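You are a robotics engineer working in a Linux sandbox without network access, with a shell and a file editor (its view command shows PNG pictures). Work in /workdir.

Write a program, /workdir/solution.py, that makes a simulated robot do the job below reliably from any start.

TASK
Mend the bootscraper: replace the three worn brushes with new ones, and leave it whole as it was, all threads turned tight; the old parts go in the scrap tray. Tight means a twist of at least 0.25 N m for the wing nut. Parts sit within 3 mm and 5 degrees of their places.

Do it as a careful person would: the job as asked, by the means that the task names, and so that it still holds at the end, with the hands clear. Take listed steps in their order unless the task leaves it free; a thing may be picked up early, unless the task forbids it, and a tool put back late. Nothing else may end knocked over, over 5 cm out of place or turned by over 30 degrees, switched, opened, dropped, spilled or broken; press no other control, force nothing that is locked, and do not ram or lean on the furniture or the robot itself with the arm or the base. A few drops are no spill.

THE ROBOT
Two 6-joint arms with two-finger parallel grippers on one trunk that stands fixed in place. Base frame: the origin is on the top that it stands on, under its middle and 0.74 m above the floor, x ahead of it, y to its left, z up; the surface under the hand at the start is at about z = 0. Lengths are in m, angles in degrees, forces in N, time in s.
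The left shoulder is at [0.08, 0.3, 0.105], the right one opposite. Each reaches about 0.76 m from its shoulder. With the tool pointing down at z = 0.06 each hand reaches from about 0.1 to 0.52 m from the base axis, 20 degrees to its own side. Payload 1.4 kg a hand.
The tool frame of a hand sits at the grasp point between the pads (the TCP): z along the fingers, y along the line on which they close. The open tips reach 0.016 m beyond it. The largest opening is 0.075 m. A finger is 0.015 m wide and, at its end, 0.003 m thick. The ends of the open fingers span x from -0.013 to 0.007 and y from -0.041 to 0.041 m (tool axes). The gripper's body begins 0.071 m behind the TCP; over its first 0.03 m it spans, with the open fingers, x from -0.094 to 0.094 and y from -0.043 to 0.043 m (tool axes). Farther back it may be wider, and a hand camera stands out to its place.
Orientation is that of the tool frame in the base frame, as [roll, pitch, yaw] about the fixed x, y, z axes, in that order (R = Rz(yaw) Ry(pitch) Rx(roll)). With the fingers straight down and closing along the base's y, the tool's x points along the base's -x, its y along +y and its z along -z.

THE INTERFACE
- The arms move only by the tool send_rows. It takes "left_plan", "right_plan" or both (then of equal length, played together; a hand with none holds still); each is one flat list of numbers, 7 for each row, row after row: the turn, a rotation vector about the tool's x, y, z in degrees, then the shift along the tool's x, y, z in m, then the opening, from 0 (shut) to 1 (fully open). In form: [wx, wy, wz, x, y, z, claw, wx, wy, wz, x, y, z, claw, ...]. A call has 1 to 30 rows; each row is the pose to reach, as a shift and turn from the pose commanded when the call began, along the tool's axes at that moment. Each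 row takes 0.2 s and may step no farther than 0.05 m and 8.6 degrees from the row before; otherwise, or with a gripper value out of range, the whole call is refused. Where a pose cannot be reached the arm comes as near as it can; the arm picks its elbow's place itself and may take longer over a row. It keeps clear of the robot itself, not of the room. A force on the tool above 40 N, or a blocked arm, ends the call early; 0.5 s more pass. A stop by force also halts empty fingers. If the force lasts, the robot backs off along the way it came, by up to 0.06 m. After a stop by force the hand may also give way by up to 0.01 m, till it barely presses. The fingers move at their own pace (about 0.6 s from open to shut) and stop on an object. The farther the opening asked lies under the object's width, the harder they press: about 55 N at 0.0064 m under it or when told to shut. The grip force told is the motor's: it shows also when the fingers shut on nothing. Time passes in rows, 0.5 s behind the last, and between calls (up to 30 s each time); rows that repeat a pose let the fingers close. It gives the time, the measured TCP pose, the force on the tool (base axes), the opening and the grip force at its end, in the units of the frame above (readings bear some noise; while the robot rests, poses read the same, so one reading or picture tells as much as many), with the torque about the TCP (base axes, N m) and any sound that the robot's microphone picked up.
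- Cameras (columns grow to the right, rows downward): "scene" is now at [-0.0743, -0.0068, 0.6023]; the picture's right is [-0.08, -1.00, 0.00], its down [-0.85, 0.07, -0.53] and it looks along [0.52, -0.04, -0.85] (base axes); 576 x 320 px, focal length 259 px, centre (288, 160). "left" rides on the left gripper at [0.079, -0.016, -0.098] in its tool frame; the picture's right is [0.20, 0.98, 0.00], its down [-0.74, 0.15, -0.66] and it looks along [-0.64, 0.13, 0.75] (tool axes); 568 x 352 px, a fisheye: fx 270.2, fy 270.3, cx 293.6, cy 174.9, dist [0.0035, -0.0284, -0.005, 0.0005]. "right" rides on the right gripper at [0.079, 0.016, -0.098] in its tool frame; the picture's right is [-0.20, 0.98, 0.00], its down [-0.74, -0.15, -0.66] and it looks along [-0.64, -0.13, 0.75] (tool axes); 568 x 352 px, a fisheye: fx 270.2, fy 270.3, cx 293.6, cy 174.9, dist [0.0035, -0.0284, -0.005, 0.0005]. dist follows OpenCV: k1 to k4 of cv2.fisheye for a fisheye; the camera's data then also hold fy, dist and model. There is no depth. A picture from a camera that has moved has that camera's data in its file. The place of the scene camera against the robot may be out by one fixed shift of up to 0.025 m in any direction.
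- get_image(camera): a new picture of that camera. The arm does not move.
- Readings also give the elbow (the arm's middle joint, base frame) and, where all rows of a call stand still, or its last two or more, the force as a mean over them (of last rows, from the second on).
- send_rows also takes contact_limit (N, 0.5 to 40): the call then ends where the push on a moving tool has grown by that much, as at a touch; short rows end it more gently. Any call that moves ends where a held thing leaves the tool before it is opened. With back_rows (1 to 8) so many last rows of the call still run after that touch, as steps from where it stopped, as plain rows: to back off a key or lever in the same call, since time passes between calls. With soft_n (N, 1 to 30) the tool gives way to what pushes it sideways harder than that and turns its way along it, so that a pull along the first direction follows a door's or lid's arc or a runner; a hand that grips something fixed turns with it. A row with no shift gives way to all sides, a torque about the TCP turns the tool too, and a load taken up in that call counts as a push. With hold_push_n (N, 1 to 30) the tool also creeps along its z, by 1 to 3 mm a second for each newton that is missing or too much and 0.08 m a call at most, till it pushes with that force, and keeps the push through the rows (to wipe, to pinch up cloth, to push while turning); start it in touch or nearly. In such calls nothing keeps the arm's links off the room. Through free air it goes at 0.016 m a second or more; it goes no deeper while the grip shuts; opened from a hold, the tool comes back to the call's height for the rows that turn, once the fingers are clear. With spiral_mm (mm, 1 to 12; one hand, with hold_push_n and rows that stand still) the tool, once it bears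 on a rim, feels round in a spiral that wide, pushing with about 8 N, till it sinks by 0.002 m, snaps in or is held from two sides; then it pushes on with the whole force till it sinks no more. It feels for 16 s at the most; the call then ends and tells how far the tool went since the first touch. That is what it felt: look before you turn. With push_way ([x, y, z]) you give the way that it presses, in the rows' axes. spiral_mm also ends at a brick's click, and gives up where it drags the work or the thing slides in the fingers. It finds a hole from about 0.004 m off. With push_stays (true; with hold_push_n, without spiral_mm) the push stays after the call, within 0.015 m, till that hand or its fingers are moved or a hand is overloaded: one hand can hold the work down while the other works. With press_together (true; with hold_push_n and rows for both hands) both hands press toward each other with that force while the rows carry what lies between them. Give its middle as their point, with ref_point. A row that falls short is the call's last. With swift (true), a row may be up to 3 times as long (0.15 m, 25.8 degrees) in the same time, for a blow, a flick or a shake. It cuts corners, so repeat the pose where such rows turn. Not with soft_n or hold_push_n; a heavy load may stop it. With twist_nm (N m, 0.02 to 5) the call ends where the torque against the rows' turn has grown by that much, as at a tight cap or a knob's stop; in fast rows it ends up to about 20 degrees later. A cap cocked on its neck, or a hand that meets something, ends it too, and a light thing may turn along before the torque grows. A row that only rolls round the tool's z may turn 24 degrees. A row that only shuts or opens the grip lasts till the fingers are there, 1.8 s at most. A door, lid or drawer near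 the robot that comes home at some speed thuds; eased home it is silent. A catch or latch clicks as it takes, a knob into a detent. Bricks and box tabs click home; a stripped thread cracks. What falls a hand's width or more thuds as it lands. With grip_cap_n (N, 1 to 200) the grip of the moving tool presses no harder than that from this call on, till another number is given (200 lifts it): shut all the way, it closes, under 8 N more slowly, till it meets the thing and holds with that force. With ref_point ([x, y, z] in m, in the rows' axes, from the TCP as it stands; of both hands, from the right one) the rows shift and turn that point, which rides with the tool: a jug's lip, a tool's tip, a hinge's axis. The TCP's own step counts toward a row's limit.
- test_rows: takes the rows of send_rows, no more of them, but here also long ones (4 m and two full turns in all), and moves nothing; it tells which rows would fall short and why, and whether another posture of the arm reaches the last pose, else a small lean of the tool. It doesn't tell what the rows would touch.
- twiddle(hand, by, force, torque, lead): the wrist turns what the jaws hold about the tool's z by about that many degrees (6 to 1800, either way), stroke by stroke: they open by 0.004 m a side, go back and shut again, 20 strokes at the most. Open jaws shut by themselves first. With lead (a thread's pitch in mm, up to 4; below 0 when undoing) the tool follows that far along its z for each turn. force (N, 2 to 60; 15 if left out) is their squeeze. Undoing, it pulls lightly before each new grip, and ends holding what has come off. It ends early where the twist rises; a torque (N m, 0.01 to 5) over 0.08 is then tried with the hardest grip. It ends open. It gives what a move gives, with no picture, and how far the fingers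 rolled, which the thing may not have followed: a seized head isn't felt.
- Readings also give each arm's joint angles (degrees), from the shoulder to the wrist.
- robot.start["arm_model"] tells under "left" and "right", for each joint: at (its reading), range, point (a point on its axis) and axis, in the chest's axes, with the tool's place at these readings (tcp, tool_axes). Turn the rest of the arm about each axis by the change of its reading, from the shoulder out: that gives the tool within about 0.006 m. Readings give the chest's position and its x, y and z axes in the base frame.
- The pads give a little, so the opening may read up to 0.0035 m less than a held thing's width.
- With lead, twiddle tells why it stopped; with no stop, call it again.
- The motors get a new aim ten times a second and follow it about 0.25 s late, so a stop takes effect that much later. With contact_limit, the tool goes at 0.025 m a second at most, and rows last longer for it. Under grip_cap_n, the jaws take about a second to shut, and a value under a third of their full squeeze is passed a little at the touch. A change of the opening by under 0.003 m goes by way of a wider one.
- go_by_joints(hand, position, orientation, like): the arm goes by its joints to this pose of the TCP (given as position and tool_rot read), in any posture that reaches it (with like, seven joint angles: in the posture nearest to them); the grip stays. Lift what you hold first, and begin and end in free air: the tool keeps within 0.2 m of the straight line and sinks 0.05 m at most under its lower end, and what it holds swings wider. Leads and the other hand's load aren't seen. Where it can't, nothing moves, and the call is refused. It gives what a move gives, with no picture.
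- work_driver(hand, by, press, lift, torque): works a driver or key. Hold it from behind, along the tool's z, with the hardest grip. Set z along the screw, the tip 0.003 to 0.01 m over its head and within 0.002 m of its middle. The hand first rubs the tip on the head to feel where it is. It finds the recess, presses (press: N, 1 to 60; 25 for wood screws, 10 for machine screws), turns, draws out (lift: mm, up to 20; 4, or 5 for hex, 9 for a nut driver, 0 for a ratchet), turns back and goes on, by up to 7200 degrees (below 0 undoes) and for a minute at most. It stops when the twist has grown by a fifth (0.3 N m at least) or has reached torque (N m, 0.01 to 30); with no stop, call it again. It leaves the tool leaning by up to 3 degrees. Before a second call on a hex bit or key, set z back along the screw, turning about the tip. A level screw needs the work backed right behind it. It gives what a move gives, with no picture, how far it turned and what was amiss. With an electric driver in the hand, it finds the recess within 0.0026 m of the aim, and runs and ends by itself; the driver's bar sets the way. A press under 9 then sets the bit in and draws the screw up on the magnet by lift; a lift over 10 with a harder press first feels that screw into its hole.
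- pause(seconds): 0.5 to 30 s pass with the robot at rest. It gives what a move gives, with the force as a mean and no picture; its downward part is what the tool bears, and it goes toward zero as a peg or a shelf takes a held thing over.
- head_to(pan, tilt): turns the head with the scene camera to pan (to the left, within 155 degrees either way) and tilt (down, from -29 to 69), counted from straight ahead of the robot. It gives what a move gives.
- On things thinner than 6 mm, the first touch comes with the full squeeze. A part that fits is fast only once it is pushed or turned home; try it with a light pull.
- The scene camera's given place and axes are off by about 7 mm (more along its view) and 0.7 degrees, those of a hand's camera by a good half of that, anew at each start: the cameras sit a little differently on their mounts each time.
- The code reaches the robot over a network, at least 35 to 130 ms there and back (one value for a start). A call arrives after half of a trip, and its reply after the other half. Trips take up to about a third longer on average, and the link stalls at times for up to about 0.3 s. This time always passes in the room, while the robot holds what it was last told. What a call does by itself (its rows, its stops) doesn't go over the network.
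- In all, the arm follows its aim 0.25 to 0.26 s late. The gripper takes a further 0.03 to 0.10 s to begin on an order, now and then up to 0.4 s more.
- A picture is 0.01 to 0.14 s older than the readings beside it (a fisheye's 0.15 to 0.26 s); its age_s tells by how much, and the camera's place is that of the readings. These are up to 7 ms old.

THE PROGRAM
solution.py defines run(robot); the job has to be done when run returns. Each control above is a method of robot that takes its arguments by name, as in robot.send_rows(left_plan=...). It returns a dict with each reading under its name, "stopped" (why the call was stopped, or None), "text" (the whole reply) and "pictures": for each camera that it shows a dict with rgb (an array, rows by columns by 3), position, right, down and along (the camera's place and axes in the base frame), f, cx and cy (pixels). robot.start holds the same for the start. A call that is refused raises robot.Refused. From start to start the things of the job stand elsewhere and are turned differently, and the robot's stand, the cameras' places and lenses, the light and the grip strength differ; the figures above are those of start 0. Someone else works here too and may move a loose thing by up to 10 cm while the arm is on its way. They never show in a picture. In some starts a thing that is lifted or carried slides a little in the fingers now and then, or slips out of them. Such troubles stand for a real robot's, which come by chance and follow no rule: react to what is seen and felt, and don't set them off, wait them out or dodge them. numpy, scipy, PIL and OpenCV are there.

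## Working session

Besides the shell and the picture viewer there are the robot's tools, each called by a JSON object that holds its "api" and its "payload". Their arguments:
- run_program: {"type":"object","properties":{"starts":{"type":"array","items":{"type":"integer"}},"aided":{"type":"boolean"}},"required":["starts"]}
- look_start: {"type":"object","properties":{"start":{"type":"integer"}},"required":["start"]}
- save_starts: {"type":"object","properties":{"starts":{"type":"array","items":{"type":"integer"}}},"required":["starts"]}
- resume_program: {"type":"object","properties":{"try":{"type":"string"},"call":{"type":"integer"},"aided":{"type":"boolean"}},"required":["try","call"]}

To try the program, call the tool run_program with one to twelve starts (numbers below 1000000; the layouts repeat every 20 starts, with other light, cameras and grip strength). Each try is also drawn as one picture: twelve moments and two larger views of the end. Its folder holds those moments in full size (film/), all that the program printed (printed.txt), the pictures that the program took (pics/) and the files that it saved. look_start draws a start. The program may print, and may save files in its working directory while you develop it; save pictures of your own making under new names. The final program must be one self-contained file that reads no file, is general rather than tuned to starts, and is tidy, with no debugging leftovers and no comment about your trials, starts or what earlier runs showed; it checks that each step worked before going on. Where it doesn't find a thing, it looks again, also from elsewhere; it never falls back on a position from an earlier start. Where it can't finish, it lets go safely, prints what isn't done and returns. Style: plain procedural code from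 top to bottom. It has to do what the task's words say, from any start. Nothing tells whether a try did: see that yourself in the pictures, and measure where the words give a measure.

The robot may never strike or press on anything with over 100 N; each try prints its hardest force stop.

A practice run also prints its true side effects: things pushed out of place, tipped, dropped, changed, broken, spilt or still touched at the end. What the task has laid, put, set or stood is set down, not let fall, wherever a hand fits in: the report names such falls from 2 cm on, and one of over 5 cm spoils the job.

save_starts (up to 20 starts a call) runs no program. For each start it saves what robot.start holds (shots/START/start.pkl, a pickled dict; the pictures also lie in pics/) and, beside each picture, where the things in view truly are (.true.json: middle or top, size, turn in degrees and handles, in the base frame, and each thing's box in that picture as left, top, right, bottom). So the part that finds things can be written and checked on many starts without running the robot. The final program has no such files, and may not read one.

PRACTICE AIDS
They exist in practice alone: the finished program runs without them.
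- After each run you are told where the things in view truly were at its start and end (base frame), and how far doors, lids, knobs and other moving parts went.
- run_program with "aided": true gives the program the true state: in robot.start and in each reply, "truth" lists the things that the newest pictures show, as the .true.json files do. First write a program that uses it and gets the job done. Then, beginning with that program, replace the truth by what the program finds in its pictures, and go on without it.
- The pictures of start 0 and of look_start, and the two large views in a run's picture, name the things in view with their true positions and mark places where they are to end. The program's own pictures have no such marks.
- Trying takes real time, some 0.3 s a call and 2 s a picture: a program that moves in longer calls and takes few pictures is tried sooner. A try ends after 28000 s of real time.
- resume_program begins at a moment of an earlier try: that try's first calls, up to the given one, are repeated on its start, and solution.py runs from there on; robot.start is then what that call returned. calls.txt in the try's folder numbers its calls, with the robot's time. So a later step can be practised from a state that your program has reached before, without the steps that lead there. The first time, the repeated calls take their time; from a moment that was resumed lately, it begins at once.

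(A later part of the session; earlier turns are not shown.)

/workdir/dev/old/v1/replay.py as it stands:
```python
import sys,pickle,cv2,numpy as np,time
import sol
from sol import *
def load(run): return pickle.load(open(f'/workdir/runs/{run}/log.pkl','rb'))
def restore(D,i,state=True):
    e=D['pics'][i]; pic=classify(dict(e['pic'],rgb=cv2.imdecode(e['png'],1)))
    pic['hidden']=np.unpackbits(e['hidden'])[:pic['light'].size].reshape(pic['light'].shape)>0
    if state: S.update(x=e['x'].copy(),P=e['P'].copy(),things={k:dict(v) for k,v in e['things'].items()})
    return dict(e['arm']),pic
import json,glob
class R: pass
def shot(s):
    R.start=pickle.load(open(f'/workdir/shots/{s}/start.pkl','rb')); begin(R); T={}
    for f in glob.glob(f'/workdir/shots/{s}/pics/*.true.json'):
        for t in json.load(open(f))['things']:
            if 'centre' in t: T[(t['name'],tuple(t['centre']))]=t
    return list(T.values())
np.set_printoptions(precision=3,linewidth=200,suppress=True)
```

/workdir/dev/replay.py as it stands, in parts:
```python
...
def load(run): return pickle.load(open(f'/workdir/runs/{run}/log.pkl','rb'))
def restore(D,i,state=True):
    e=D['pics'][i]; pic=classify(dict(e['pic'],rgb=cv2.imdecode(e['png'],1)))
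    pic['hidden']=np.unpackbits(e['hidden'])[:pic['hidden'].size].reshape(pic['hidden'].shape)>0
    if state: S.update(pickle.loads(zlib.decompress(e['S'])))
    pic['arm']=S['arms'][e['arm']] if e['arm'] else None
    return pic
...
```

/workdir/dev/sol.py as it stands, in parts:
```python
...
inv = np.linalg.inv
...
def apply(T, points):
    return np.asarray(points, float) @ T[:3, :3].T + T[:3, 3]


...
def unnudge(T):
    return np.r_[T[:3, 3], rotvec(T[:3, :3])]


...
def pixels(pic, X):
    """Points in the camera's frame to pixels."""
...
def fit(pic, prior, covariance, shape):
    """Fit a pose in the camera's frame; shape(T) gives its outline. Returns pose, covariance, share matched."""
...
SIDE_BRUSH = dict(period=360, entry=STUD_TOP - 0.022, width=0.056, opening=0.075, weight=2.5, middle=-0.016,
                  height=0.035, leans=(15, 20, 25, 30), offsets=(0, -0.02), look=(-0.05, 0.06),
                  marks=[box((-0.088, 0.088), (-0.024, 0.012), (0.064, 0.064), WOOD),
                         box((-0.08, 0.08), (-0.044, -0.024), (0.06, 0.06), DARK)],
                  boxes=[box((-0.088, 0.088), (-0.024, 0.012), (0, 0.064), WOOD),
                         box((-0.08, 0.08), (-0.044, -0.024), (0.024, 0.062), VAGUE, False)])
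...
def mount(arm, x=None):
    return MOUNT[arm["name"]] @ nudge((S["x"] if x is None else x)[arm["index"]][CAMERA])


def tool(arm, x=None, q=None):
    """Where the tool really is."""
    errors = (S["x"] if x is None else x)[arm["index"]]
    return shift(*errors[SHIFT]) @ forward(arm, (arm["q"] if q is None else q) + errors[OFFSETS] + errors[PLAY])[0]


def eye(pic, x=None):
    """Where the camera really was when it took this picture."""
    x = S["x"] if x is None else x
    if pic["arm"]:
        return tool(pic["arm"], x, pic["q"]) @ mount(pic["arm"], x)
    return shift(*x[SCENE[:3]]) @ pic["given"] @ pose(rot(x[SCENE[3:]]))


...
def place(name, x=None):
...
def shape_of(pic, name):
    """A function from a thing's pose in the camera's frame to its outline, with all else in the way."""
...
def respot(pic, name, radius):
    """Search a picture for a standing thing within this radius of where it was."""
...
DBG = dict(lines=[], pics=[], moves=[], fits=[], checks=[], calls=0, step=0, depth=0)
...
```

```bash
cd /workdir/runs; awk '/^STEP 3/,0' 007_start2/log.txt | cut -c1-220 | head -60; echo ......; awk '/^STEP 4/,0' 007_start17/log.txt | cut -c1-220 | grep -v "^t" | head -150
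```

```text
STEP 3 call 91 bring ('right wing nut',) cpu 10
 travel height 0.24 room 18.0 rows 28
t161 c92 r [  35.4 -481.3   35.8] yaw -0.1 z [10.   0.3] lag [-0.3  0.3 -0.6  0.2  0.3 -0.2] F [ 1.9  0.7 -1. ] Mz -0.04 gap 14.8 60.3   
t162 c93 r [  36.6 -477.8   19.2] yaw -0.3 z [10.2  1.1] lag [-0.6 -0.2 -1.6  1.6  0.2 -0.5] F [-0.3  1.1  9.2] Mz 0.05 gap 14.8 60.4   
      TRUE right wing nut [  30. -474.   12.] -21.0 1 est-true [ 9.5 -3.6 -1. ] 20.9
  short -0.0
t163 c94 r [  36.3 -477.5   19.4] yaw -0.4 z [10.2  1.2] lag [-0.4 -0.1 -0.5  0.5  0.2 -0.3] F [0.7 1.  4.2] Mz 0.0 gap 14.8 60.1   
t164 c95 r [  36.7 -456.6   23.2] yaw -2.4 z [9.9 5.7] lag [-0.1 -0.6 -0.8  5.7  0.7  1.3] F [-0.6  3.1  8.4] Mz -0.09 gap 74.5 0.0   
      TRUE right wing nut [  30. -473.   11.] -22.0 0 est-true [ 9.6 -4.4  0. ] 21.9
t165 c96 r [  37.4 -458.3   27.7] yaw -2.2 z [10.1  5.6] lag [  0.    3.5   8.  -11.    0.2   0.2] F [-0.8  1.2 -1.5] Mz -0.07 gap 74.9 0.1   {'right hand out of reach, approached as far as the arm can': "row 1 (row 1: t
PHOTO 13 right
STEP 4 call 97 bring ('right side brush',) cpu 12
GRIP right side brush right [ 0.004 -0.016  0.046] lean 15 0
 travel height 0.03 room 5.0 rows 14
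t170 c98 r [381.3 -97.3 121.9] yaw 2.3 z [14.8 -1.4] lag [ 1.  -0.3  1.7 -0.7  1.3 -0. ] F [-3.  -1.7 -1.6] Mz 0.03 gap 74.9 0.1   
PHOTO 14 right
  see base
   fit 0.60 surprise 6.0 [-0.4  1.1  1. ] [ 0.  -0.2  0.7]
t171 c100 r [381.9 -99.1 106.1] yaw 2.5 z [14.8 -1.1] lag [ 1.   0.6  1.  -0.2  1.8  0.2] F [5.4 3.4 2.4] Mz -0.07 gap 74.9 0.1   
t172 c101 r [ 383.1 -101.3   64.7] yaw 2.1 z [14.9 -1.2] lag [ 0.6 -0.4  0.2  0.4  1.9 -0.4] F [2.7 2.3 3.6] Mz -0.04 gap 74.9 0.0   
TROUBLE the fingers did not get down beside the right side brush
t173 c102 r [ 383.  -101.2   64.6] yaw 2.0 z [14.9 -1.2] lag [ 0.7 -0.4  0.2  0.4  1.9 -0.3] F [1.  0.5 4.5] Mz -0.04 gap 74.9 0.0   
t174 c103 r [ 380.  -103.6   88.6] yaw 2.5 z [14.2 -2.5] lag [ 0.5  1.   2.3 -1.4  1.1 -0.3] F [-1.2 -1.5 -2.5] Mz 0.05 gap 74.9 0.2   
GRIP right side brush right [ 0.004 -0.016  0.046] lean 15 0
 travel height 0.09 room 3.3 rows 1
t175 c104 r [ 384.  -100.5  119.3] yaw 2.1 z [14.9 -1.3] lag [ 0.7  0.7  2.3 -1.5  1.9 -0.3] F [ 1.4  1.2 -1.6] Mz 0.0 gap 74.9 0.0   
PHOTO 15 right
  see base
   fit 0.67 surprise 2.7 [ 1.4 -0.4  0.9] [-0.  -0.2  0. ]
t176 c106 r [ 383.7 -100.5  105.2] yaw 1.9 z [14.9 -1.3] lag [ 0.7  0.7  1.1 -0.5  1.9  0. ] F [2.1 3.5 1.2] Mz -0.04 gap 74.9 0.1   
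t177 c107 r [ 383.9 -101.2   64.1] yaw 2.0 z [15.3 -1.1] lag [ 0.7 -0.6  0.6 -0.2  2.  -0.2] F [1.1 1.4 2.8] Mz -0.04 gap 74.9 0.0   
TROUBLE the fingers did not get down beside the right side brush
t178 c108 r [ 383.9 -101.3   64.2] yaw 2.0 z [15.3 -1.1] lag [ 0.7 -0.6  0.6 -0.2  2.  -0.2] F [0.  0.9 3. ] Mz 0.0 gap 74.9 0.1   
t179 c109 r [ 380.5 -103.9   88.6] yaw 2.5 z [14.5 -2.5] lag [ 0.6  1.1  2.2 -1.2  1.2 -0.1] F [ 0.  -1.2 -2.4] Mz 0.03 gap 74.9 0.0   
GRIP right side brush right [ 0.004 -0.016  0.046] lean 15 0
 travel height 0.09 room 3.1 rows 1
t180 c110 r [ 382.6 -101.3  120.9] yaw 2.0 z [14.8 -1.6] lag [ 0.8  0.5  2.1 -1.   2.1 -0.2] F [-3.3 -2.1 -3.8] Mz -0.02 gap 74.9 0.0   
PHOTO 16 right
  see base
   fit 0.69 surprise 2.1 [-0.4  1.4  0.4] [0.1 0.1 0.2]
t181 c112 r [ 384.6 -101.7  106.9] yaw 2.0 z [15.2 -1.5] lag [ 0.7  0.5  0.9 -0.3  2.2  0.1] F [3.2 2.9 2.7] Mz -0.07 gap 74.9 0.1   
t182 c113 r [ 383.9 -101.6   64.5] yaw 1.9 z [14.9 -1.6] lag [ 0.7 -0.2 -0.1  0.6  2.2 -0.3] F [1.5 1.1 3.7] Mz -0.03 gap 74.9 0.1   
TROUBLE the fingers did not get down beside the right side brush
t183 c114 r [ 383.8 -101.6   64.6] yaw 2.0 z [15.  -1.6] lag [ 0.7 -0.3  0.1  0.5  2.2 -0.4] F [0.5 0.9 3.3] Mz -0.03 gap 74.9 0.1   
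t184 c115 r [ 381.4 -104.6   90.9] yaw 2.5 z [14.3 -3. ] lag [ 0.5  1.1  1.6 -0.8  1.3 -0.4] F [ 0.3 -1.4 -2.3] Mz 0.02 gap 74.9 0.1   
GRIP right side brush right [ 0.004 -0.016  0.046] lean 15 0
 travel height 0.09 room 2.1 rows 1
t184 c116 r [ 382.7 -101.2  119.9] yaw 1.8 z [14.5 -1.9] lag [ 0.8  0.9  1.7 -0.5  2.3 -0. ] F [-2.3 -1.7 -2.4] Mz 0.01 gap 74.9 0.0   
PHOTO 17 right
  see base
   fit 0.63 surprise 1.2 [ 0.4 -1.2 -0.1] [-0.2 -0.   0. ]
t186 c118 r [ 383.3 -101.3  106.6] yaw 1.9 z [14.6 -1.6] lag [0.7 0.8 0.5 0.3 2.  0.3] F [2.9 1.9 2.8] Mz -0.05 gap 74.9 0.1   
t187 c119 r [ 382.9 -101.2   64.4] yaw 2.0 z [15.1 -1.4] lag [ 0.8 -0.6  0.5  0.2  2.1 -0.2] F [1.2 0.2 3.9] Mz 0.03 gap 74.9 0.1   
TROUBLE the fingers did not get down beside the right side brush
......
STEP 4 call 94 bring ('right side brush',) cpu 11
GRIP right side brush right [ 0.004 -0.016  0.046] lean 15 0
 travel height 0.13 room 17.7 rows 13
PHOTO 13 right
  see base
   fit 0.73 surprise 7.8 [-1.5  3.8  0.5] [0.1 0.1 0.2]
      TRUE right side brush [ 335. -143.   54.] -90.0 0 est-true [-1.2 -4.   0. ] -89.5 base [0.335, -0.058] -90.0 est-true [-2.  -3.2]
      TRUE right side brush [ 333. -144.  144.] -90.0 1 est-true [-1.4 -4.  -0.4] -89.4 base [0.335, -0.058] -90.0 est-true [-2.  -3.2]
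 travel height 0.16 room 12.6 rows 29
      TRUE right side brush [  98. -549.   32.] 89.0 2 est-true [ 0.5 -2.1  2.1] -89.0
  short 2.0
      TRUE right side brush [  98. -548.   32.] 89.0 0 est-true [ 0.3 -2.5  0. ] -89.0
PHOTO 14 right
GRIP right side brush right [ 0.004 -0.016  0.046] lean 15 0
 travel height 0.09 room 18.0 rows 2
PHOTO 15 right
  spots [('0.75', array([ 117., -531.,    0.]), 0)]
  see right side brush
   fit 0.87 surprise 4.1 [-21.2   1.3   0.8] [-0.1  0.2  0.2]
      TRUE right side brush [  98. -546.   32.] 90.0 0 est-true [11.8 -1.1  0. ] -89.6
      TRUE right side brush [  98. -545.   44.] 89.0 1 est-true [11.5 -0.8  1. ] -88.8
 travel height 0.16 room 12.7 rows 28
PHOTO 16 right
  see base
   fit 0.67 surprise 0.8 [-0.9  1.4  0.4] [0.2 0.  0.2]
      TRUE right side brush [ 327. -144.  131.] -90.0 1 est-true [12.1 -3.8 -2.3] -89.1 base [0.335, -0.058] -90.0 est-true [ 8.8 -2.9]
PECK (-4, 0) [-5.  -0.5] [-6.  -1.5] sunk 2.3
      TRUE right side brush [ 327. -143.  131.] -90.0 1 est-true [12.6 -4.6 -2.2] -89.2 base [0.335, -0.058] -90.0 est-true [ 8.8 -2.9]
PECK (-3, 0) [-3.6  0.8] [-5.4 -1.2] sunk 2.2
      TRUE right side brush [ 328. -142.  131.] -90.0 1 est-true [12.7 -5.7 -2. ] -89.1 base [0.335, -0.058] -90.0 est-true [ 8.8 -2.9]
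PECK (-2, 0) [-2.4 -0.1] [-4.3 -1.2] sunk 1.9
      TRUE right side brush [ 328. -143.  131.] -90.0 1 est-true [12.3 -3.9 -2.4] -88.9 base [0.335, -0.058] -90.0 est-true [ 8.8 -2.9]
PECK (-1, 0) [-1.9 -0. ] [-4.7 -0.5] sunk 2.4
      TRUE right side brush [ 329. -142.  131.] -90.0 1 est-true [12.9 -5.5 -2.3] -88.9 base [0.335, -0.058] -90.0 est-true [ 8.8 -2.9]
PECK (0, 0) [-1.4  0.7] [-3.2 -1.1] sunk 2.2
      TRUE right side brush [ 330. -142.  131.] -90.0 1 est-true [12.9 -5.6 -2.1] -89.1 base [0.335, -0.058] -90.0 est-true [ 8.8 -2.9]
PECK (1, 0) [-0.5  0.4] [-2.1 -1.2] sunk 2.0
      TRUE right side brush [ 331. -142.  131.] -90.0 1 est-true [12.2 -5.2 -2.3] -88.9 base [0.335, -0.058] -90.0 est-true [ 8.8 -2.9]
PECK (2, 0) [0.  0.5] [-1.8 -0.9] sunk 2.2
      TRUE right side brush [ 334. -143.  124.] -90.0 1 est-true [11.9 -4.3 -1.4] -89.0 base [0.335, -0.058] -90.0 est-true [ 8.8 -2.9]
PECK (3, 0) [1.4 0.1] [ 0.9 -0.8] sunk 8.4
      TRUE right side brush [ 334. -143.  125.] -90.0 0 est-true [12.5 -4.7 -2.3] -89.1 base [0.335, -0.058] -90.0 est-true [ 8.8 -2.9]
PECK (4, 0) [ 2.6 -0.1] [ 1.6 -1.2] sunk 8.2
      TRUE right side brush [ 330. -146.  131.] -90.0 1 est-true [12.2 -4.6 -2.5] -89.1 base [0.335, -0.058] -90.0 est-true [ 8.8 -2.9]
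PECK (0, -4) [-0.9 -3.1] [-2.9 -4.2] sunk 2.5
      TRUE right side brush [ 330. -146.  131.] -90.0 1 est-true [11.9 -4.8 -2.5] -89.0 base [0.335, -0.058] -90.0 est-true [ 8.8 -2.9]
PECK (0, -3) [-1.3 -3. ] [-3.2 -4.4] sunk 2.5
      TRUE right side brush [ 330. -145.  131.] -90.0 1 est-true [11.8 -4.9 -2.3] -89.0 base [0.335, -0.058] -90.0 est-true [ 8.8 -2.9]
PECK (0, -2) [-1.6 -1.3] [-3.2 -3.5] sunk 2.3
      TRUE right side brush [ 331. -145.  131.] -90.0 1 est-true [12.1 -4.2 -2.4] -89.3 base [0.335, -0.058] -90.0 est-true [ 8.8 -2.9]
PECK (0, -1) [-1.4 -0.8] [-1.9 -2.8] sunk 2.3
      TRUE right side brush [ 330. -144.  131.] -90.0 1 est-true [12.3 -3.9 -2.6] -89.2 base [0.335, -0.058] -90.0 est-true [ 8.8 -2.9]
PECK (0, 1) [-1.1  0.3] [-2.7 -1.5] sunk 2.5
      TRUE right side brush [ 330. -143.  131.] -90.0 1 est-true [11.5 -3.6 -2.5] -89.3 base [0.335, -0.058] -90.0 est-true [ 8.8 -2.9]
PECK (0, 2) [-0.5  1.4] [-3.4 -0.2] sunk 2.4
      TRUE right side brush [ 330. -142.  131.] -90.0 1 est-true [12.4 -4.2 -2.3] -89.5 base [0.335, -0.058] -90.0 est-true [ 8.8 -2.9]
PECK (0, 3) [-0.3  2.5] [-2.6  0.3] sunk 2.2
      TRUE right side brush [ 331. -140.  131.] -90.0 1 est-true [11.6 -4.5 -2.4] -89.3 base [0.335, -0.058] -90.0 est-true [ 8.8 -2.9]
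PECK (0, 4) [-0.8  4.1] [-2.4  2. ] sunk 2.4
STEP 5 call 165 bring ('right side brush', 'base') cpu 14
 travel height 0.15 room 8.8 rows 1
PHOTO 17 right
  see base
   fit 0.43 surprise 0.8 [ 1.2 -1.  -0. ] [-0.1 -0.1 -0.2]
  spots []
  spots []
 travel height 0.17 room 15.4 rows 11
PHOTO 18 scene
  spots [('0.36', array([333., -65.,   0.]), -2)]
  see base
   fit 0.98 surprise 0.4 [-1.9 -1.8  1.2] [0.1 0.  1.6]
TROUBLE the base was not at its place
 travel height 0.17 room 18.0 rows 11
PHOTO 19 right
  see base
   fit 0.46 surprise 0.7 [5.3 1.3 0.2] [ 0.  -0.1  0.3]
  spots []
  spots []
 travel height 0.15 room 18.1 rows 9
PHOTO 20 scene
  spots [('0.37', array([332., -66.,   0.]), -2)]
  see base
   fit 0.96 surprise 0.3 [-0.4  0.   0.9] [0.1 0.  1.6]
TROUBLE the base was not at its place
 travel height 0.17 room 18.0 rows 11
PHOTO 21 right
  see base
   fit 0.46 surprise 1.1 [6.4 2.3 0.3] [ 0.  -0.1  0.3]
  spots []
  spots []
 travel height 0.15 room 17.0 rows 9
PHOTO 22 scene
  spots [('0.37', array([332., -65.,   0.]), -2)]
  see base
   fit 0.97 surprise 0.3 [-0.4  0.1  0.8] [0.1 0.  1.6]
TROUBLE the base was not at its place
 travel height 0.17 room 18.0 rows 11
PHOTO 23 right
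  see base
   fit 0.47 surprise 0.4 [3.7 0.1 0.1] [-0.  -0.1  0.3]
  spots []
  spots []
 travel height 0.17 room 18.8 rows 11
PHOTO 24 scene
  spots [('0.37', array([332., -65.,   0.]), -2)]
  see base
   fit 0.96 surprise 0.3 [-0.3  0.1  0.6] [0.1 0.  1.6]
TROUBLE the base was not at its place
 travel height 0.17 room 18.0 rows 11
PHOTO 25 right
  see base
   fit 0.46 surprise 0.8 [5.3 0.8 0.2] [-0.  -0.1  0.3]
  spots []
  spots []
 travel height 0.17 room 18.7 rows 11
PHOTO 26 scene
  spots [('0.37', array([332., -65.,   0.]), -2)]
  see base
   fit 0.97 surprise 0.2 [-0.3 -0.1  0.5] [0.  0.  1.6]
TROUBLE the base was not at its place
 travel height 0.17 room 18.0 rows 11
PHOTO 27 right
  see base
   fit 0.49 surprise 1.1 [6.5 1.7 0.3] [ 0.  -0.1  0.3]
  spots []
  spots []
 travel height 0.17 room 18.6 rows 11
PHOTO 28 scene
  spots [('0.37', array([332., -65.,   0.]), -2)]
  see base
   fit 0.97 surprise 0.2 [-0.2  0.1  0.4] [0.  0.  1.6]
TROUBLE the base was not at its place
 travel height 0.17 room 18.0 rows 11
PHOTO 29 right
  see base
   fit 0.47 surprise 0.8 [5.3 1.3 0.2] [ 0.  -0.1  0.3]
  spots []
  spots []
 travel height 0.15 room 17.4 rows 9
PHOTO 30 scene
  spots [('0.38', array([332., -65.,   0.]), -2)]
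  see base
   fit 0.96 surprise 0.2 [-0.3  0.   0.4] [ 0.  -0.   1.6]
TROUBLE the base was not at its place
```

```bash
cd /workdir/dev; cat view.py replay.py; grep -n "c96 r" ../runs/007_start2/log.txt | cut -c1-900; sed -n 36,42p ../runs/007_start5/log.txt | cut -c1-200; python3 view.py 007_start17 2 1.2 15 16 17 19
```

```text
import sys,pickle,cv2,numpy as np
# view.py rundir cols scale idx... [crop=x0,y0,x1,y1] [raw]
def load(run): return pickle.load(open(f'/workdir/runs/{run}/log.pkl','rb'))
def rgb(e): return cv2.imdecode(e['png'],1)
if __name__=='__main__':
    D=load(sys.argv[1]); cols=int(sys.argv[2]); sc=float(sys.argv[3]); ims=[]; crop=None
    for a in sys.argv[4:]:
        if a.startswith('crop='): crop=[int(int(v)*sc) for v in a[5:].split(',')]
    for a in sys.argv[4:]:
        if not a.lstrip('-').isdigit(): continue
        i=int(a)%len(D['pics']); im=cv2.resize(rgb(D['pics'][i])[:,:,::-1],None,fx=sc,fy=sc,interpolation=cv2.INTER_CUBIC); im=(255*(im/255.)**.7).astype(np.uint8)
        if 'raw' not in sys.argv:
          for j,uv,good in D['fits']:
            if j==i:
                for u,g in zip((uv+.5)*sc-.5,good): cv2.circle(im,tuple(np.round(u*16).astype(int)),14,(0,255,0) if g else (0,0,255),-1,cv2.LINE_AA,4)
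        im=np.ascontiguousarray(im[::-1,::-1])
        if crop: im=np.ascontiguousarray(im[crop[1]:crop[3],crop[0]:crop[2]])
        cv2.putText(im,str(i),(4,16),0,.6,(0,255,255),2); ims.append(im)
    h=max(i.shape[0] for i in ims); w=max(i.shape[1] for i in ims); ims=[np.pad(i,((0,h-i.shape[0]),(0,w-i.shape[1]),(0,0))) for i in ims]
    while len(ims)%cols: ims.append(ims[0]*0)
    cv2.imwrite('/workdir/pics/m.png',np.vstack([np.hstack(ims[i:i+cols]) for i in range(0,len(ims),cols)]))
import sys,pickle,cv2,numpy as np,time,zlib
import sol
from sol import *
def load(run): return pickle.load(open(f'/workdir/runs/{run}/log.pkl','rb'))
def restore(D,i,state=True):
    e=D['pics'][i]; pic=classify(dict(e['pic'],rgb=cv2.imdecode(e['png'],1)))
    pic['hidden']=np.unpackbits(e['hidden'])[:pic['hidden'].size].reshape(pic['hidden'].shape)>0
    if state: S.update(pickle.loads(zlib.decompress(e['S'])))
    pic['arm']=S['arms'][e['arm']] if e['arm'] else None
    return pic
import json,glob
class R: pass
def shot(s):
    R.start=pickle.load(open(f'/workdir/shots/{s}/start.pkl','rb')); sol._begin(R); T={}
    for f in glob.glob(f'/workdir/shots/{s}/pics/*.true.json'):
        for t in json.load(open(f))['things']:
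            if 'centre' in t: T[(t['name'],tuple(t['centre']))]=t
    return list(T.values())
np.set_printoptions(precision=3,linewidth=200,suppress=True)
173:t165 c96 r [  37.4 -458.3   27.7] yaw -2.2 z [10.1  5.6] lag [  0.    3.5   8.  -11.    0.2   0.2] F [-0.8  1.2 -1.5] Mz -0.07 gap 74.9 0.1   {'right hand out of reach, approached as far as the arm can': "row 1 (row 1: the arm would meet the robot's body; short by 0.011 m and 2.0 degrees)"}
TEST every row is in reach
 travel height 0.13 room 41.0 rows 7
t22 c15 r [ 250.3 -298.7  129.4] yaw 0.8 z [0.2 0.3] lag [ 0.   0.4 -0.3  0.1  0.1 -0.2] F [ 2.9 -0.9  2. ] Mz 0.06 gap 75.0 0.1   
GBJ time_s: 23.3 | left_position: [0.2011, 0.3955, 0.1495] | left_tool_rot: [179.9, 0.5, -146.6] | left_ft_force: [1.0, -0.1, -0.4] | left_moment: [-0.02, 0.01, -0.04] | left_finger_gap: 0.075 | left_
t24 c17 r [ 270.3 -279.2  129.4] yaw 0.1 z [-0.2  0.1] lag [-0.1 -0.2  0.4  0.4 -0.5 -0.3] F [-2.4 -1.2 -1.7] Mz 0.02 gap 75.0 0.1   
t25 c18 r [ 250.2 -298.9  130.4] yaw 0.1 z [0.3 0. ] lag [ 0.5  0.3 -0.4 -0.5 -0.4  0.5] F [2.8 1.9 2.5] Mz -0.05 gap 75.0 0.0   
STEP 2 call 18 unscrew ('right',) cpu 8
```

View /workdir/pics/m.png

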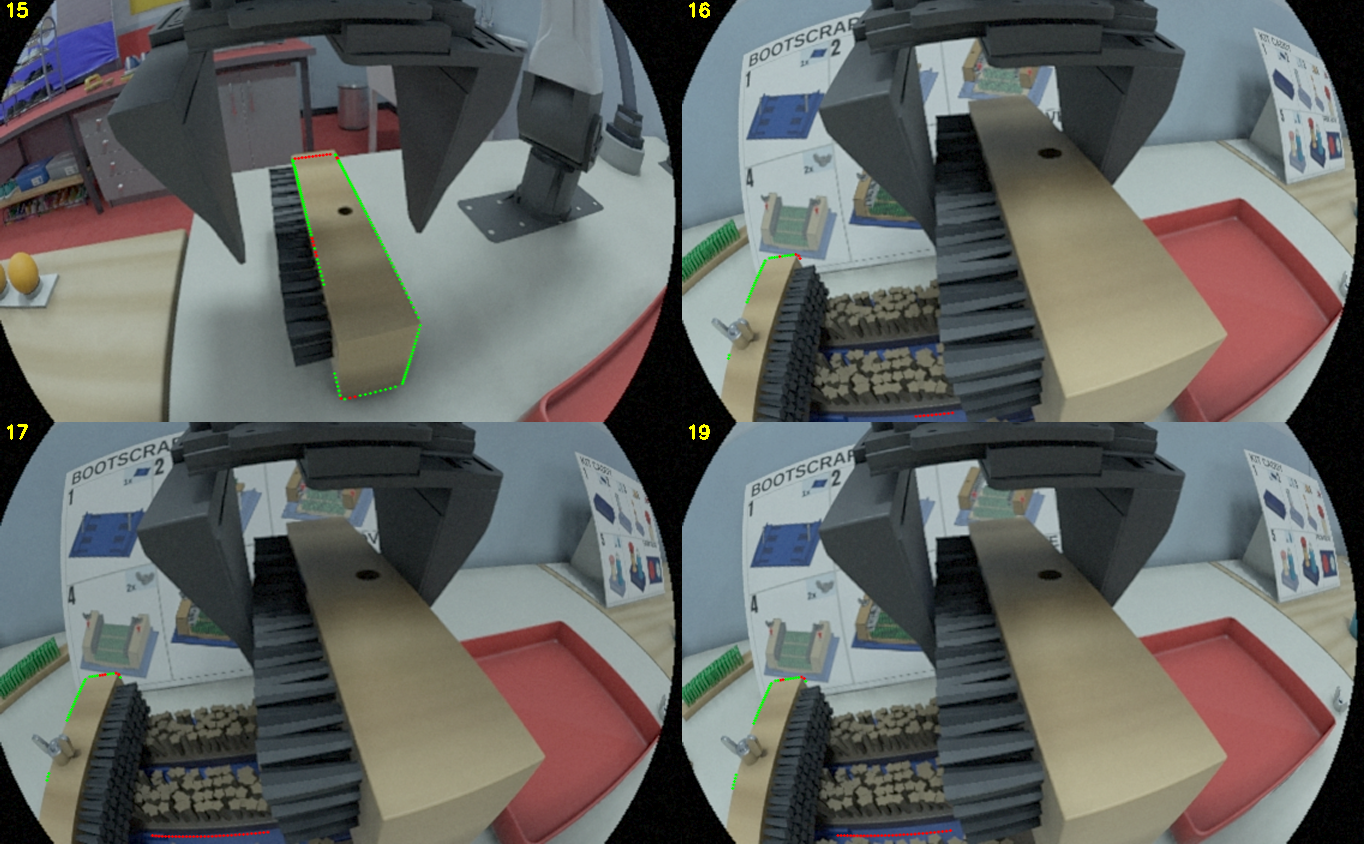

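```bash
cd /workdir/dev; python3 view.py 007_start2 2 1.2 5 6 7 9 14 13
```

```text
(no output)
```

View /workdir/pics/m.png

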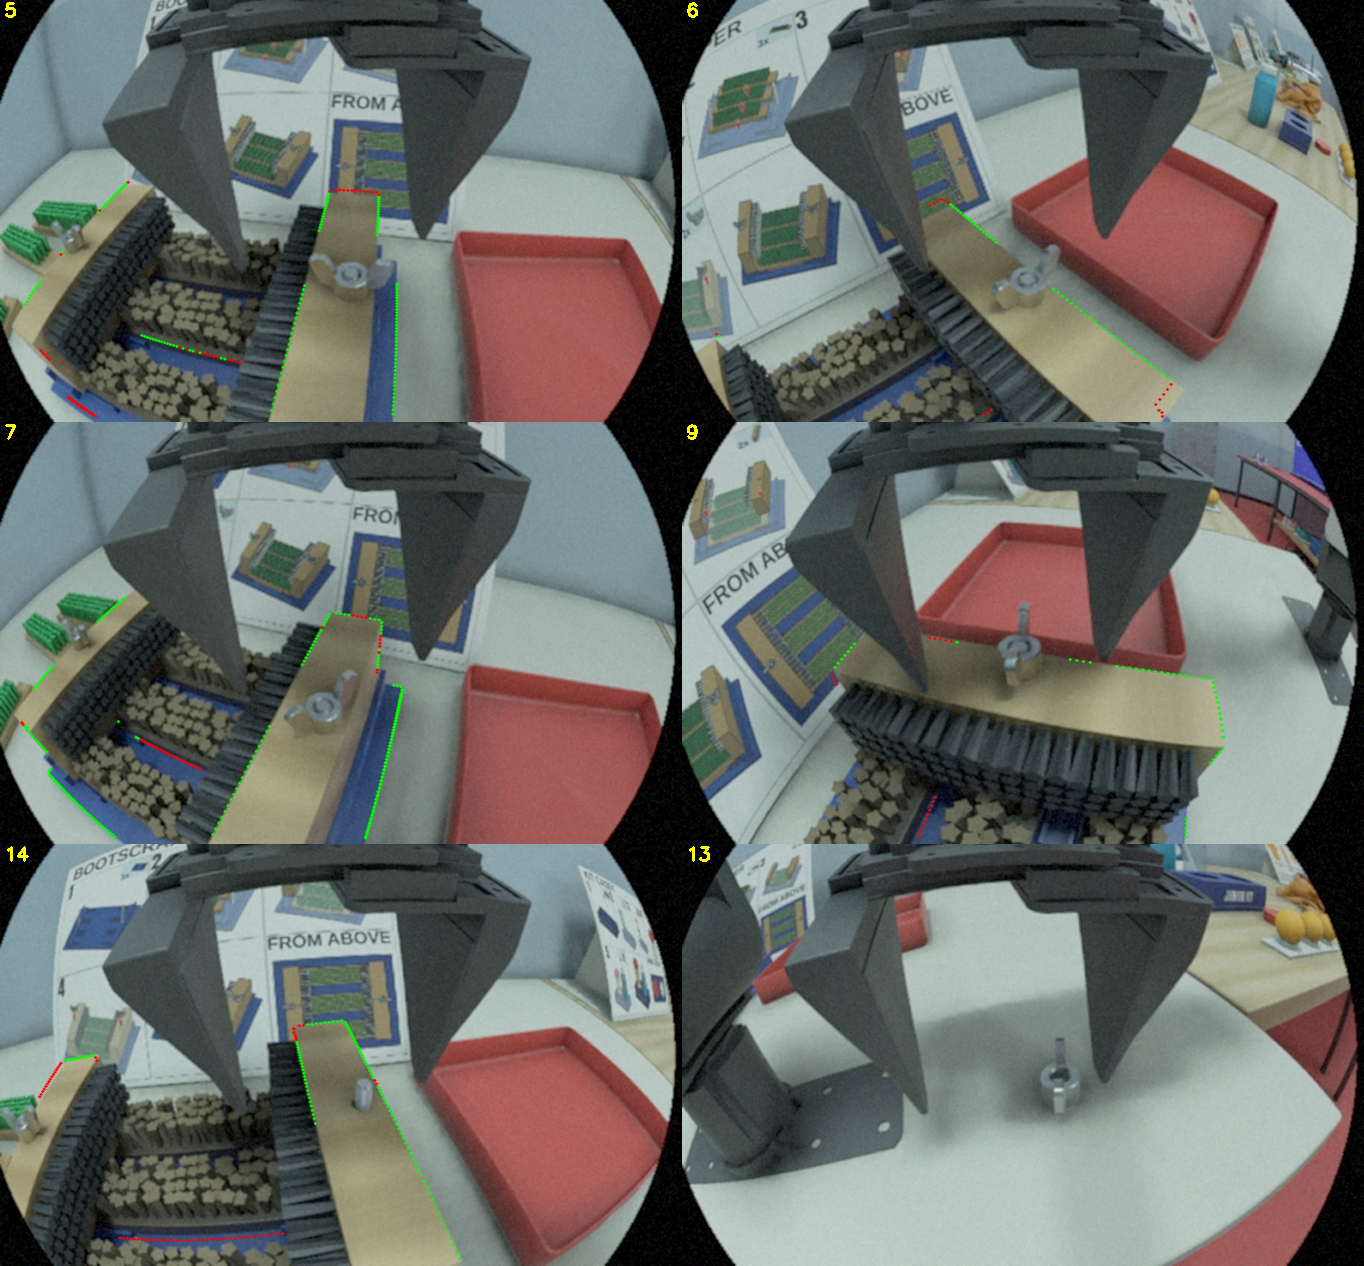

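```bash
cd /workdir/dev; cat > t_load.py <<'EOF'
from replay import *
D=load(sys.argv[1])
out=[]
for i in map(int,sys.argv[2:]):
    pic=restore(D,i); arm=pic['arm']; thing=arm['load']; DBG['fits'].clear()
    prior=inv(mount(arm))@thing['seat']
    for sd in (np.r_[0.002, 0.0005, 0.002, 0.01, 0.04, 0.01], np.r_[.005,.0015,.004,.015,.08,.015]):
        T,after,share=fit(pic,prior,np.diag(sd**2),shape_of(pic,thing['name']))
        ch=unnudge(inv(prior)@T); print(i,thing['name'],'%.2f'%share,(1000*ch[:3]).round(1),np.degrees(ch[3:]).round(1),'sd',(1000*np.sqrt(np.diag(after))[:3]).round(2), 'world',(1000*((tool(arm)@mount(arm)@T)-(tool(arm)@thing['seat']))[:3,3]).round(1))
    sc=1.2; im=cv2.resize(pic['rgb'][:,:,::-1],None,fx=sc,fy=sc,interpolation=cv2.INTER_CUBIC); im=(255*(im/255.)**.7).astype(np.uint8)
    _,uv,good=DBG['fits'][-1]
    for u,g in zip((uv+.5)*sc-.5,good): cv2.circle(im,tuple(np.round(u*16).astype(int)),14,(0,255,0) if g else (0,0,255),-1,cv2.LINE_AA,4)
    out.append(im[::-1,::-1])
cv2.imwrite('/workdir/pics/m.png',np.hstack(out[:2]))
EOF
python3 t_load.py 007_start17 16 17 19 21 23; grep -E "TRUE right side|short" ../runs/007_start3/log.txt | head -8 | cut -c1-160; cat mock.py
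```

```text
16 right side brush 0.75 [-0.9  0.1  2.5] [-0.2  0.4  0. ] sd [0.57 0.46 0.62] world [ 1.  -0.1  2.5]
16 right side brush 0.77 [-1.2  0.4  2.3] [-0.2  0.6  0.1] sd [0.89 1.11 1.04] world [ 1.2 -0.4  2.3]
17 right side brush 0.78 [-1.   0.1  2.7] [-0.2  0.6  0. ] sd [0.55 0.46 0.6 ] world [ 1.1 -0.1  2.7]
17 right side brush 0.78 [-1.2  0.3  2.6] [-0.1  0.7  0.1] sd [0.89 1.08 0.98] world [ 1.2 -0.2  2.6]
19 right side brush 0.77 [-1.   0.1  2.6] [-0.2  0.5  0. ] sd [0.55 0.45 0.6 ] world [ 1.  -0.2  2.6]
19 right side brush 0.77 [-1.1  0.3  2.5] [-0.2  0.6  0.1] sd [0.88 1.06 0.98] world [ 1.1 -0.3  2.5]
21 right side brush 0.70 [-0.9  0.2  2.6] [-0.2  0.5 -0. ] sd [0.56 0.46 0.63] world [ 0.9 -0.2  2.6]
21 right side brush 0.72 [-1.1  0.4  2.4] [-0.2  0.6  0. ] sd [0.88 1.1  1.04] world [ 1.1 -0.4  2.4]
23 right side brush 0.77 [-1.   0.1  2.6] [-0.2  0.5  0. ] sd [0.55 0.46 0.62] world [ 1.  -0.1  2.6]
23 right side brush 0.77 [-1.1  0.3  2.6] [-0.1  0.7  0.1] sd [0.88 1.08 1.01] world [ 1.1 -0.3  2.6]
  short 1.8
      TRUE right side brush [385. 107.  54.] -91.0 0 est-true [-1.3 -2.7  0. ] 89.6 base [0.385, 0.192] -90.0 est-true [ 0.8 -3. ]
      TRUE right side brush [385. 107. 146.] -91.0 0 est-true [-1.3 -2.8  0.5] 89.5 base [0.385, 0.192] -90.0 est-true [ 0.8 -3. ]
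      TRUE right side brush [230. 487.  32.] 0.0 1 est-true [-6.1 -6.   4.5] 89.9 base [0.385, 0.192] -90.0 est-true [ 0.8 -3. ]
  short 4.5
      TRUE right side brush [229. 483.  32.] 0.0 1 est-true [-7.4 -5.   5. ] -89.9 base [0.385, 0.192] -90.0 est-true [ 0.8 -3. ]
  short 5.0
      TRUE right side brush [227. 480.  32.] 0.0 0 est-true [-6.8 -5.   4.5] 89.9 base [0.385, 0.192] -90.0 est-true [ 0.8 -3. ]
"""Kinematic dry run of the planning on the saved layouts: mock.py seed start..."""
from replay import *
import sol
from scipy.spatial.transform import Rotation as Rot
class Mock:
    class Refused(Exception): pass
    def __init__(s,start): s.start=start; s.t=0; s.q={}; s.cmd={}; s.gap={}; s.tw=0; s.leaf=9; s.room=(9,'')
    def reply(s,stopped=None,**k):
        r=dict(stopped=stopped,time_s=s.t,**k)
        for n,a in S['arms'].items():
            q=s.q.get(n,a['q']); T=forward(a,q)[0]; g=s.gap.get(n,.075)
            r.update({n+'_position':T[:3,3],n+'_tool_rot':Rot.from_matrix(T[:3,:3]).as_euler('xyz',degrees=True),n+'_joint angles':np.insert(q,2,0),n+'_finger_gap':g,n+'_gripper_force':50*(a['opening']==0),n+'_ft_force':[0,0,0],n+'_moment':[0,0,0]})
        return r
    def head_to(s,**k): s.t+=1; return s.reply()
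    def send_rows(s,left_plan=None,right_plan=None,swift=False,**o):
        n='left' if left_plan else 'right'; a=S['arms'][n]; rows=np.array(left_plan or right_plan).reshape(-1,7); assert len(rows)<=30
        C=s.cmd.get(n,a['read']); q=s.q.get(n,a['q']); last=C; aim=q; k=3 if swift else 1
        for r in rows:
            T=C@nudge(np.r_[r[3:6],rad(r[:3])]); d,g=apart(last,T); assert d<=.05*k and g<=8.6*k,(d,g); last=T
            aim,m=inverse(a,T,aim); assert m>0,('limit',aim); tgt=aim-strain(a,aim); q=tgt-np.clip(tgt-q,-FRICTION,FRICTION); s.t+=.2
            pts=hand_points(s.gap.get(n,.075))
            if a['load']: pts=np.r_[pts,apply(a['load']['seat'],cloud(a['load']['boxes']))]
            E=a['chest']
            for ax,p,an in zip(a['axes'][:2],a['points'][:2],rad(q-a['at'])): E=E@pose(rot(ax*an),p-rot(ax*an)@p)
            s.elbow=min(getattr(s,'elbow',9),S['ends']['left']-apply(E,a['points'][2])[1])
            P=apply(tool(a,q=q),pts); L=s.L; x0=L['centre'][0]-L['size'][1]/2
            s.leaf=min(s.leaf,np.max([(x0+.73*P[:,2]-P[:,0])*.81,np.abs(P[:,1]-L['centre'][1])-.21,P[:,2]-.265],0).min())
        s.cmd[n]=last; s.q[n]=q; s.t+=.5; op=rows[-1,6]*.075
        if op==0:
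            if a['load']: op=a['load']['width']
            else: op=min((t for t in S['things'].values() if 'width' in t),key=lambda t:norm(apply(place(t['name']),(0,t['middle'],t['height']))-tool(a,q=q)[:3,3]))['width']
        s.t+=abs(op-s.gap.get(n,.075))*6; s.gap[n]=op
        if 'twist_nm' in o:
            s.tw+=1
            if s.tw%3==0: s.cmd[n]=forward(a,q)[0]; return s.reply('twist')
        return s.reply()
def dry(st,seed,verbose=False):
    T=shot(st); m=Mock(R.start); m.L=[t for t in T if t['name']=='leaflet'][0]; rng=np.random.default_rng(seed*100+st)
    DBG.update(lines=[],moves=[],checks=[],step=0,calls=0,depth=0)
    def survey():
        by=[t for t in T if t['name']=='bootscraper base'][0]['centre'][1]; S['ends']=dict(left=by+.59,right=by-.59)
        for a in S['arms'].values():
            S['x'][a['index'][:6]]=np.clip(rng.normal(size=6),-2,2)*ARM_SD[:6]*(seed>0); go(a,shift(z=.05)@tool(a)); follow_joints(a,joint_path(a,[a['q'],leaned(a,down(.22,.3*a['side'],.16))])); go(a,down(.2,.3*a['side'],.11,0,-15)); go_home(a)
        k=0
        for t in T:
            P=shift(*t['centre'][:2])@turn(z=t['yaw'])
            if t['name']=='bootscraper base': enter('base',BASE); put('base',P@turn(z=90),.001,1)
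            if t['name']=='scrap tray': enter('tray',TRAY); put('tray',P@turn(z=90),.001,1)
            if t['name'].startswith('green'): k+=1; enter('new brush %d'%k,NEW_BRUSH); put('new brush %d'%k,P,.001,1)
        for k,seat in enumerate(SOLE_SEATS): enter('worn brush %d'%(k+1),WORN_BRUSH,'base',seat)
        for side in SIDE: enter(side+' side brush',SIDE_BRUSH,'base',SIDE_SEATS[side]); enter(side+' wing nut',NUT,'base',NUT_SEATS[side])
    sol.survey=survey; sol.photo=lambda a:None; sol.see=lambda *a:True; sol.find=lambda *a:None; sol.see_load=lambda *a:None; sol.dump=lambda:None
    t0=time.time(); sol.run(m); L=DBG['lines']
    sp=[float(l.split()[4]) for l in L if l.startswith(' travel')]
    print('start',st,'t %.0f cpu %.0f'%(m.t,time.time()-t0),'leaf %.0f elbow %.0f'%(1000*m.leaf,1000*m.elbow),'spare',sorted(sp)[:4],'|',' '.join(l.split()[1][0]+l.split()[2][0]+':'+l.split()[4][0]+l.split()[-2]+('/'+l.split()[-1] if l.split()[-1]!='0' else '') for l in L if l.startswith('GRIP')),[l for l in L if l.startswith(('TROUBLE','NOT'))][:3],flush=True)
    open('/tmp/mock_%d.txt'%st,'w').write('\n'.join(L))
    return draw(st,m.L)
def draw(st,L):
    im=np.full((320,520,3),235,np.uint8); px=lambda P:np.round(np.c_[260-400*P[:,1],300-400*P[:,0]]).astype(np.int32)
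    def poly(T,b,c): cv2.polylines(im,[px(apply(T,[(b[0][0],b[0][1],0),(b[1][0],b[0][1],0),(b[1][0],b[1][1],0),(b[0][0],b[1][1],0)]))],True,c,1)
    for b in ROBOT+[box((0,.7),S['ends'].values(),(0,0),0)]: poly(np.eye(4),b,(0,0,0))
    poly(shift(*L['centre'][:2]),box((-.096,.096),(-.21,.21),(0,0),0),(150,150,150))
    for c in DBG['checks']+[(0,0,zlib.compress(state()))]:
        S.update(pickle.loads(zlib.decompress(c[2])))
        for n in hosted(None):
            for b in S['things'][n]['boxes'][:2]: poly(place(n),b,{'n':(0,160,0),'b':(200,0,0),'t':(0,0,200),'w':(0,100,160)}.get(n[0],(160,0,160)))
    for e,f in zip(DBG['moves'],DBG['moves'][1:]):
        if e['load'] and not f['load'] and e['tool'][2,3]<.022: cv2.circle(im,tuple(px(e['tool'][None,:3,3])[0]),3,(0,120,255),-1)
    cv2.putText(im,str(st),(4,16),0,.6,(0,0,0),2); return im
if __name__=='__main__':
    ims=[dry(int(st),int(sys.argv[1])) for st in sys.argv[2:]]
    while len(ims)%3: ims.append(ims[0]*0)
    cv2.imwrite('/workdir/pics/m.png',np.vstack([np.hstack(ims[i:i+3]) for i in range(0,len(ims),3)]))
```

View /workdir/pics/m.png

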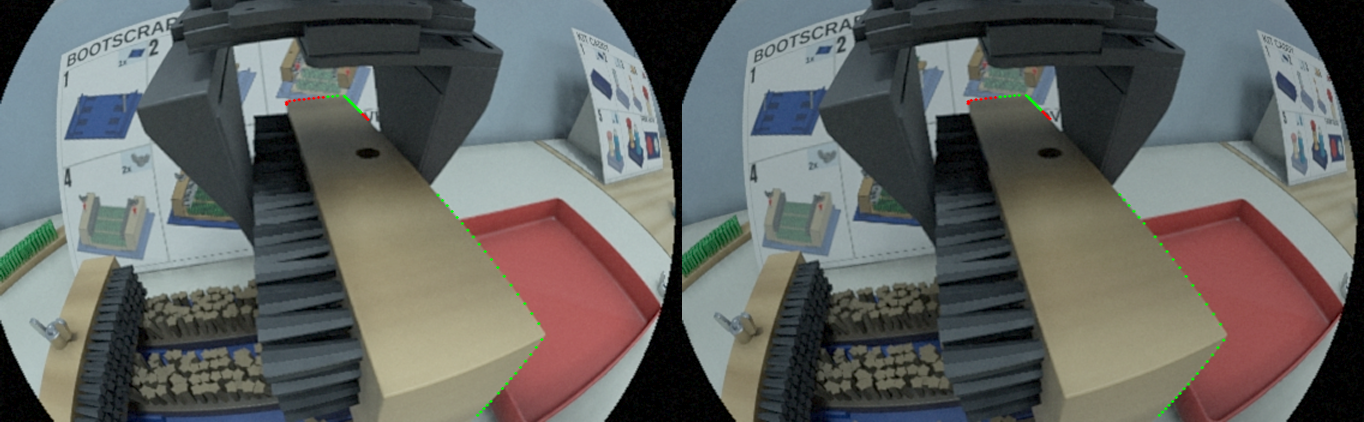

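```bash
cd /workdir/dev; cat > t_hole.py <<'EOF'
from replay import *
out=[]
def show(pic,T,sc=3,crop=None):
    im=cv2.resize(pic['rgb'][:,:,::-1],None,fx=sc,fy=sc,interpolation=cv2.INTER_CUBIC); im=(255*(im/255.)**.7).astype(np.uint8)
    a=np.linspace(0,6.28,16); P=[np.c_[.0045*np.cos(a),.0045*np.sin(a),0*a+.064]]
    lo,hi=SIDE_BRUSH['boxes'][0][:2]
    t=np.linspace(0,1,30)[:,None]
    for ax in range(3):
        for f in lo,hi:
            for s in lo,hi:
                A=np.zeros(3);B=np.zeros(3);A[ax]=lo[ax];B[ax]=hi[ax];A[ax-1]=B[ax-1]=f[ax-1];A[ax-2]=B[ax-2]=s[ax-2];P.append(A+t*(B-A))
    uv=pixels(pic,apply(T,np.concatenate(P)))
    for u in (uv+.5)*sc-.5: cv2.circle(im,tuple(np.round(u*16).astype(int)),20,(0,255,0),-1,cv2.LINE_AA,4)
    im=im[::-1,::-1]; return im[crop[1]*sc:crop[3]*sc,crop[0]*sc:crop[2]*sc]
D=load('007_start17')
pic=restore(D,16); arm=pic['arm']; thing=arm['load']; prior=inv(mount(arm))@thing['seat']
T,_,_=fit(pic,prior,np.diag(np.r_[.005,.0015,.004,.015,.08,.015]**2),shape_of(pic,thing['name']))
out.append(show(pic,T,crop=(220,60,470,352)))
pic=restore(D,15); respot(pic,'right side brush',.05); out.append(show(pic,inv(eye(pic))@place('right side brush'),crop=(200,60,400,352)))
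cv2.imwrite('/workdir/pics/m.png',np.hstack(out))
EOF
python3 t_hole.py
```

```text
(no output)
```

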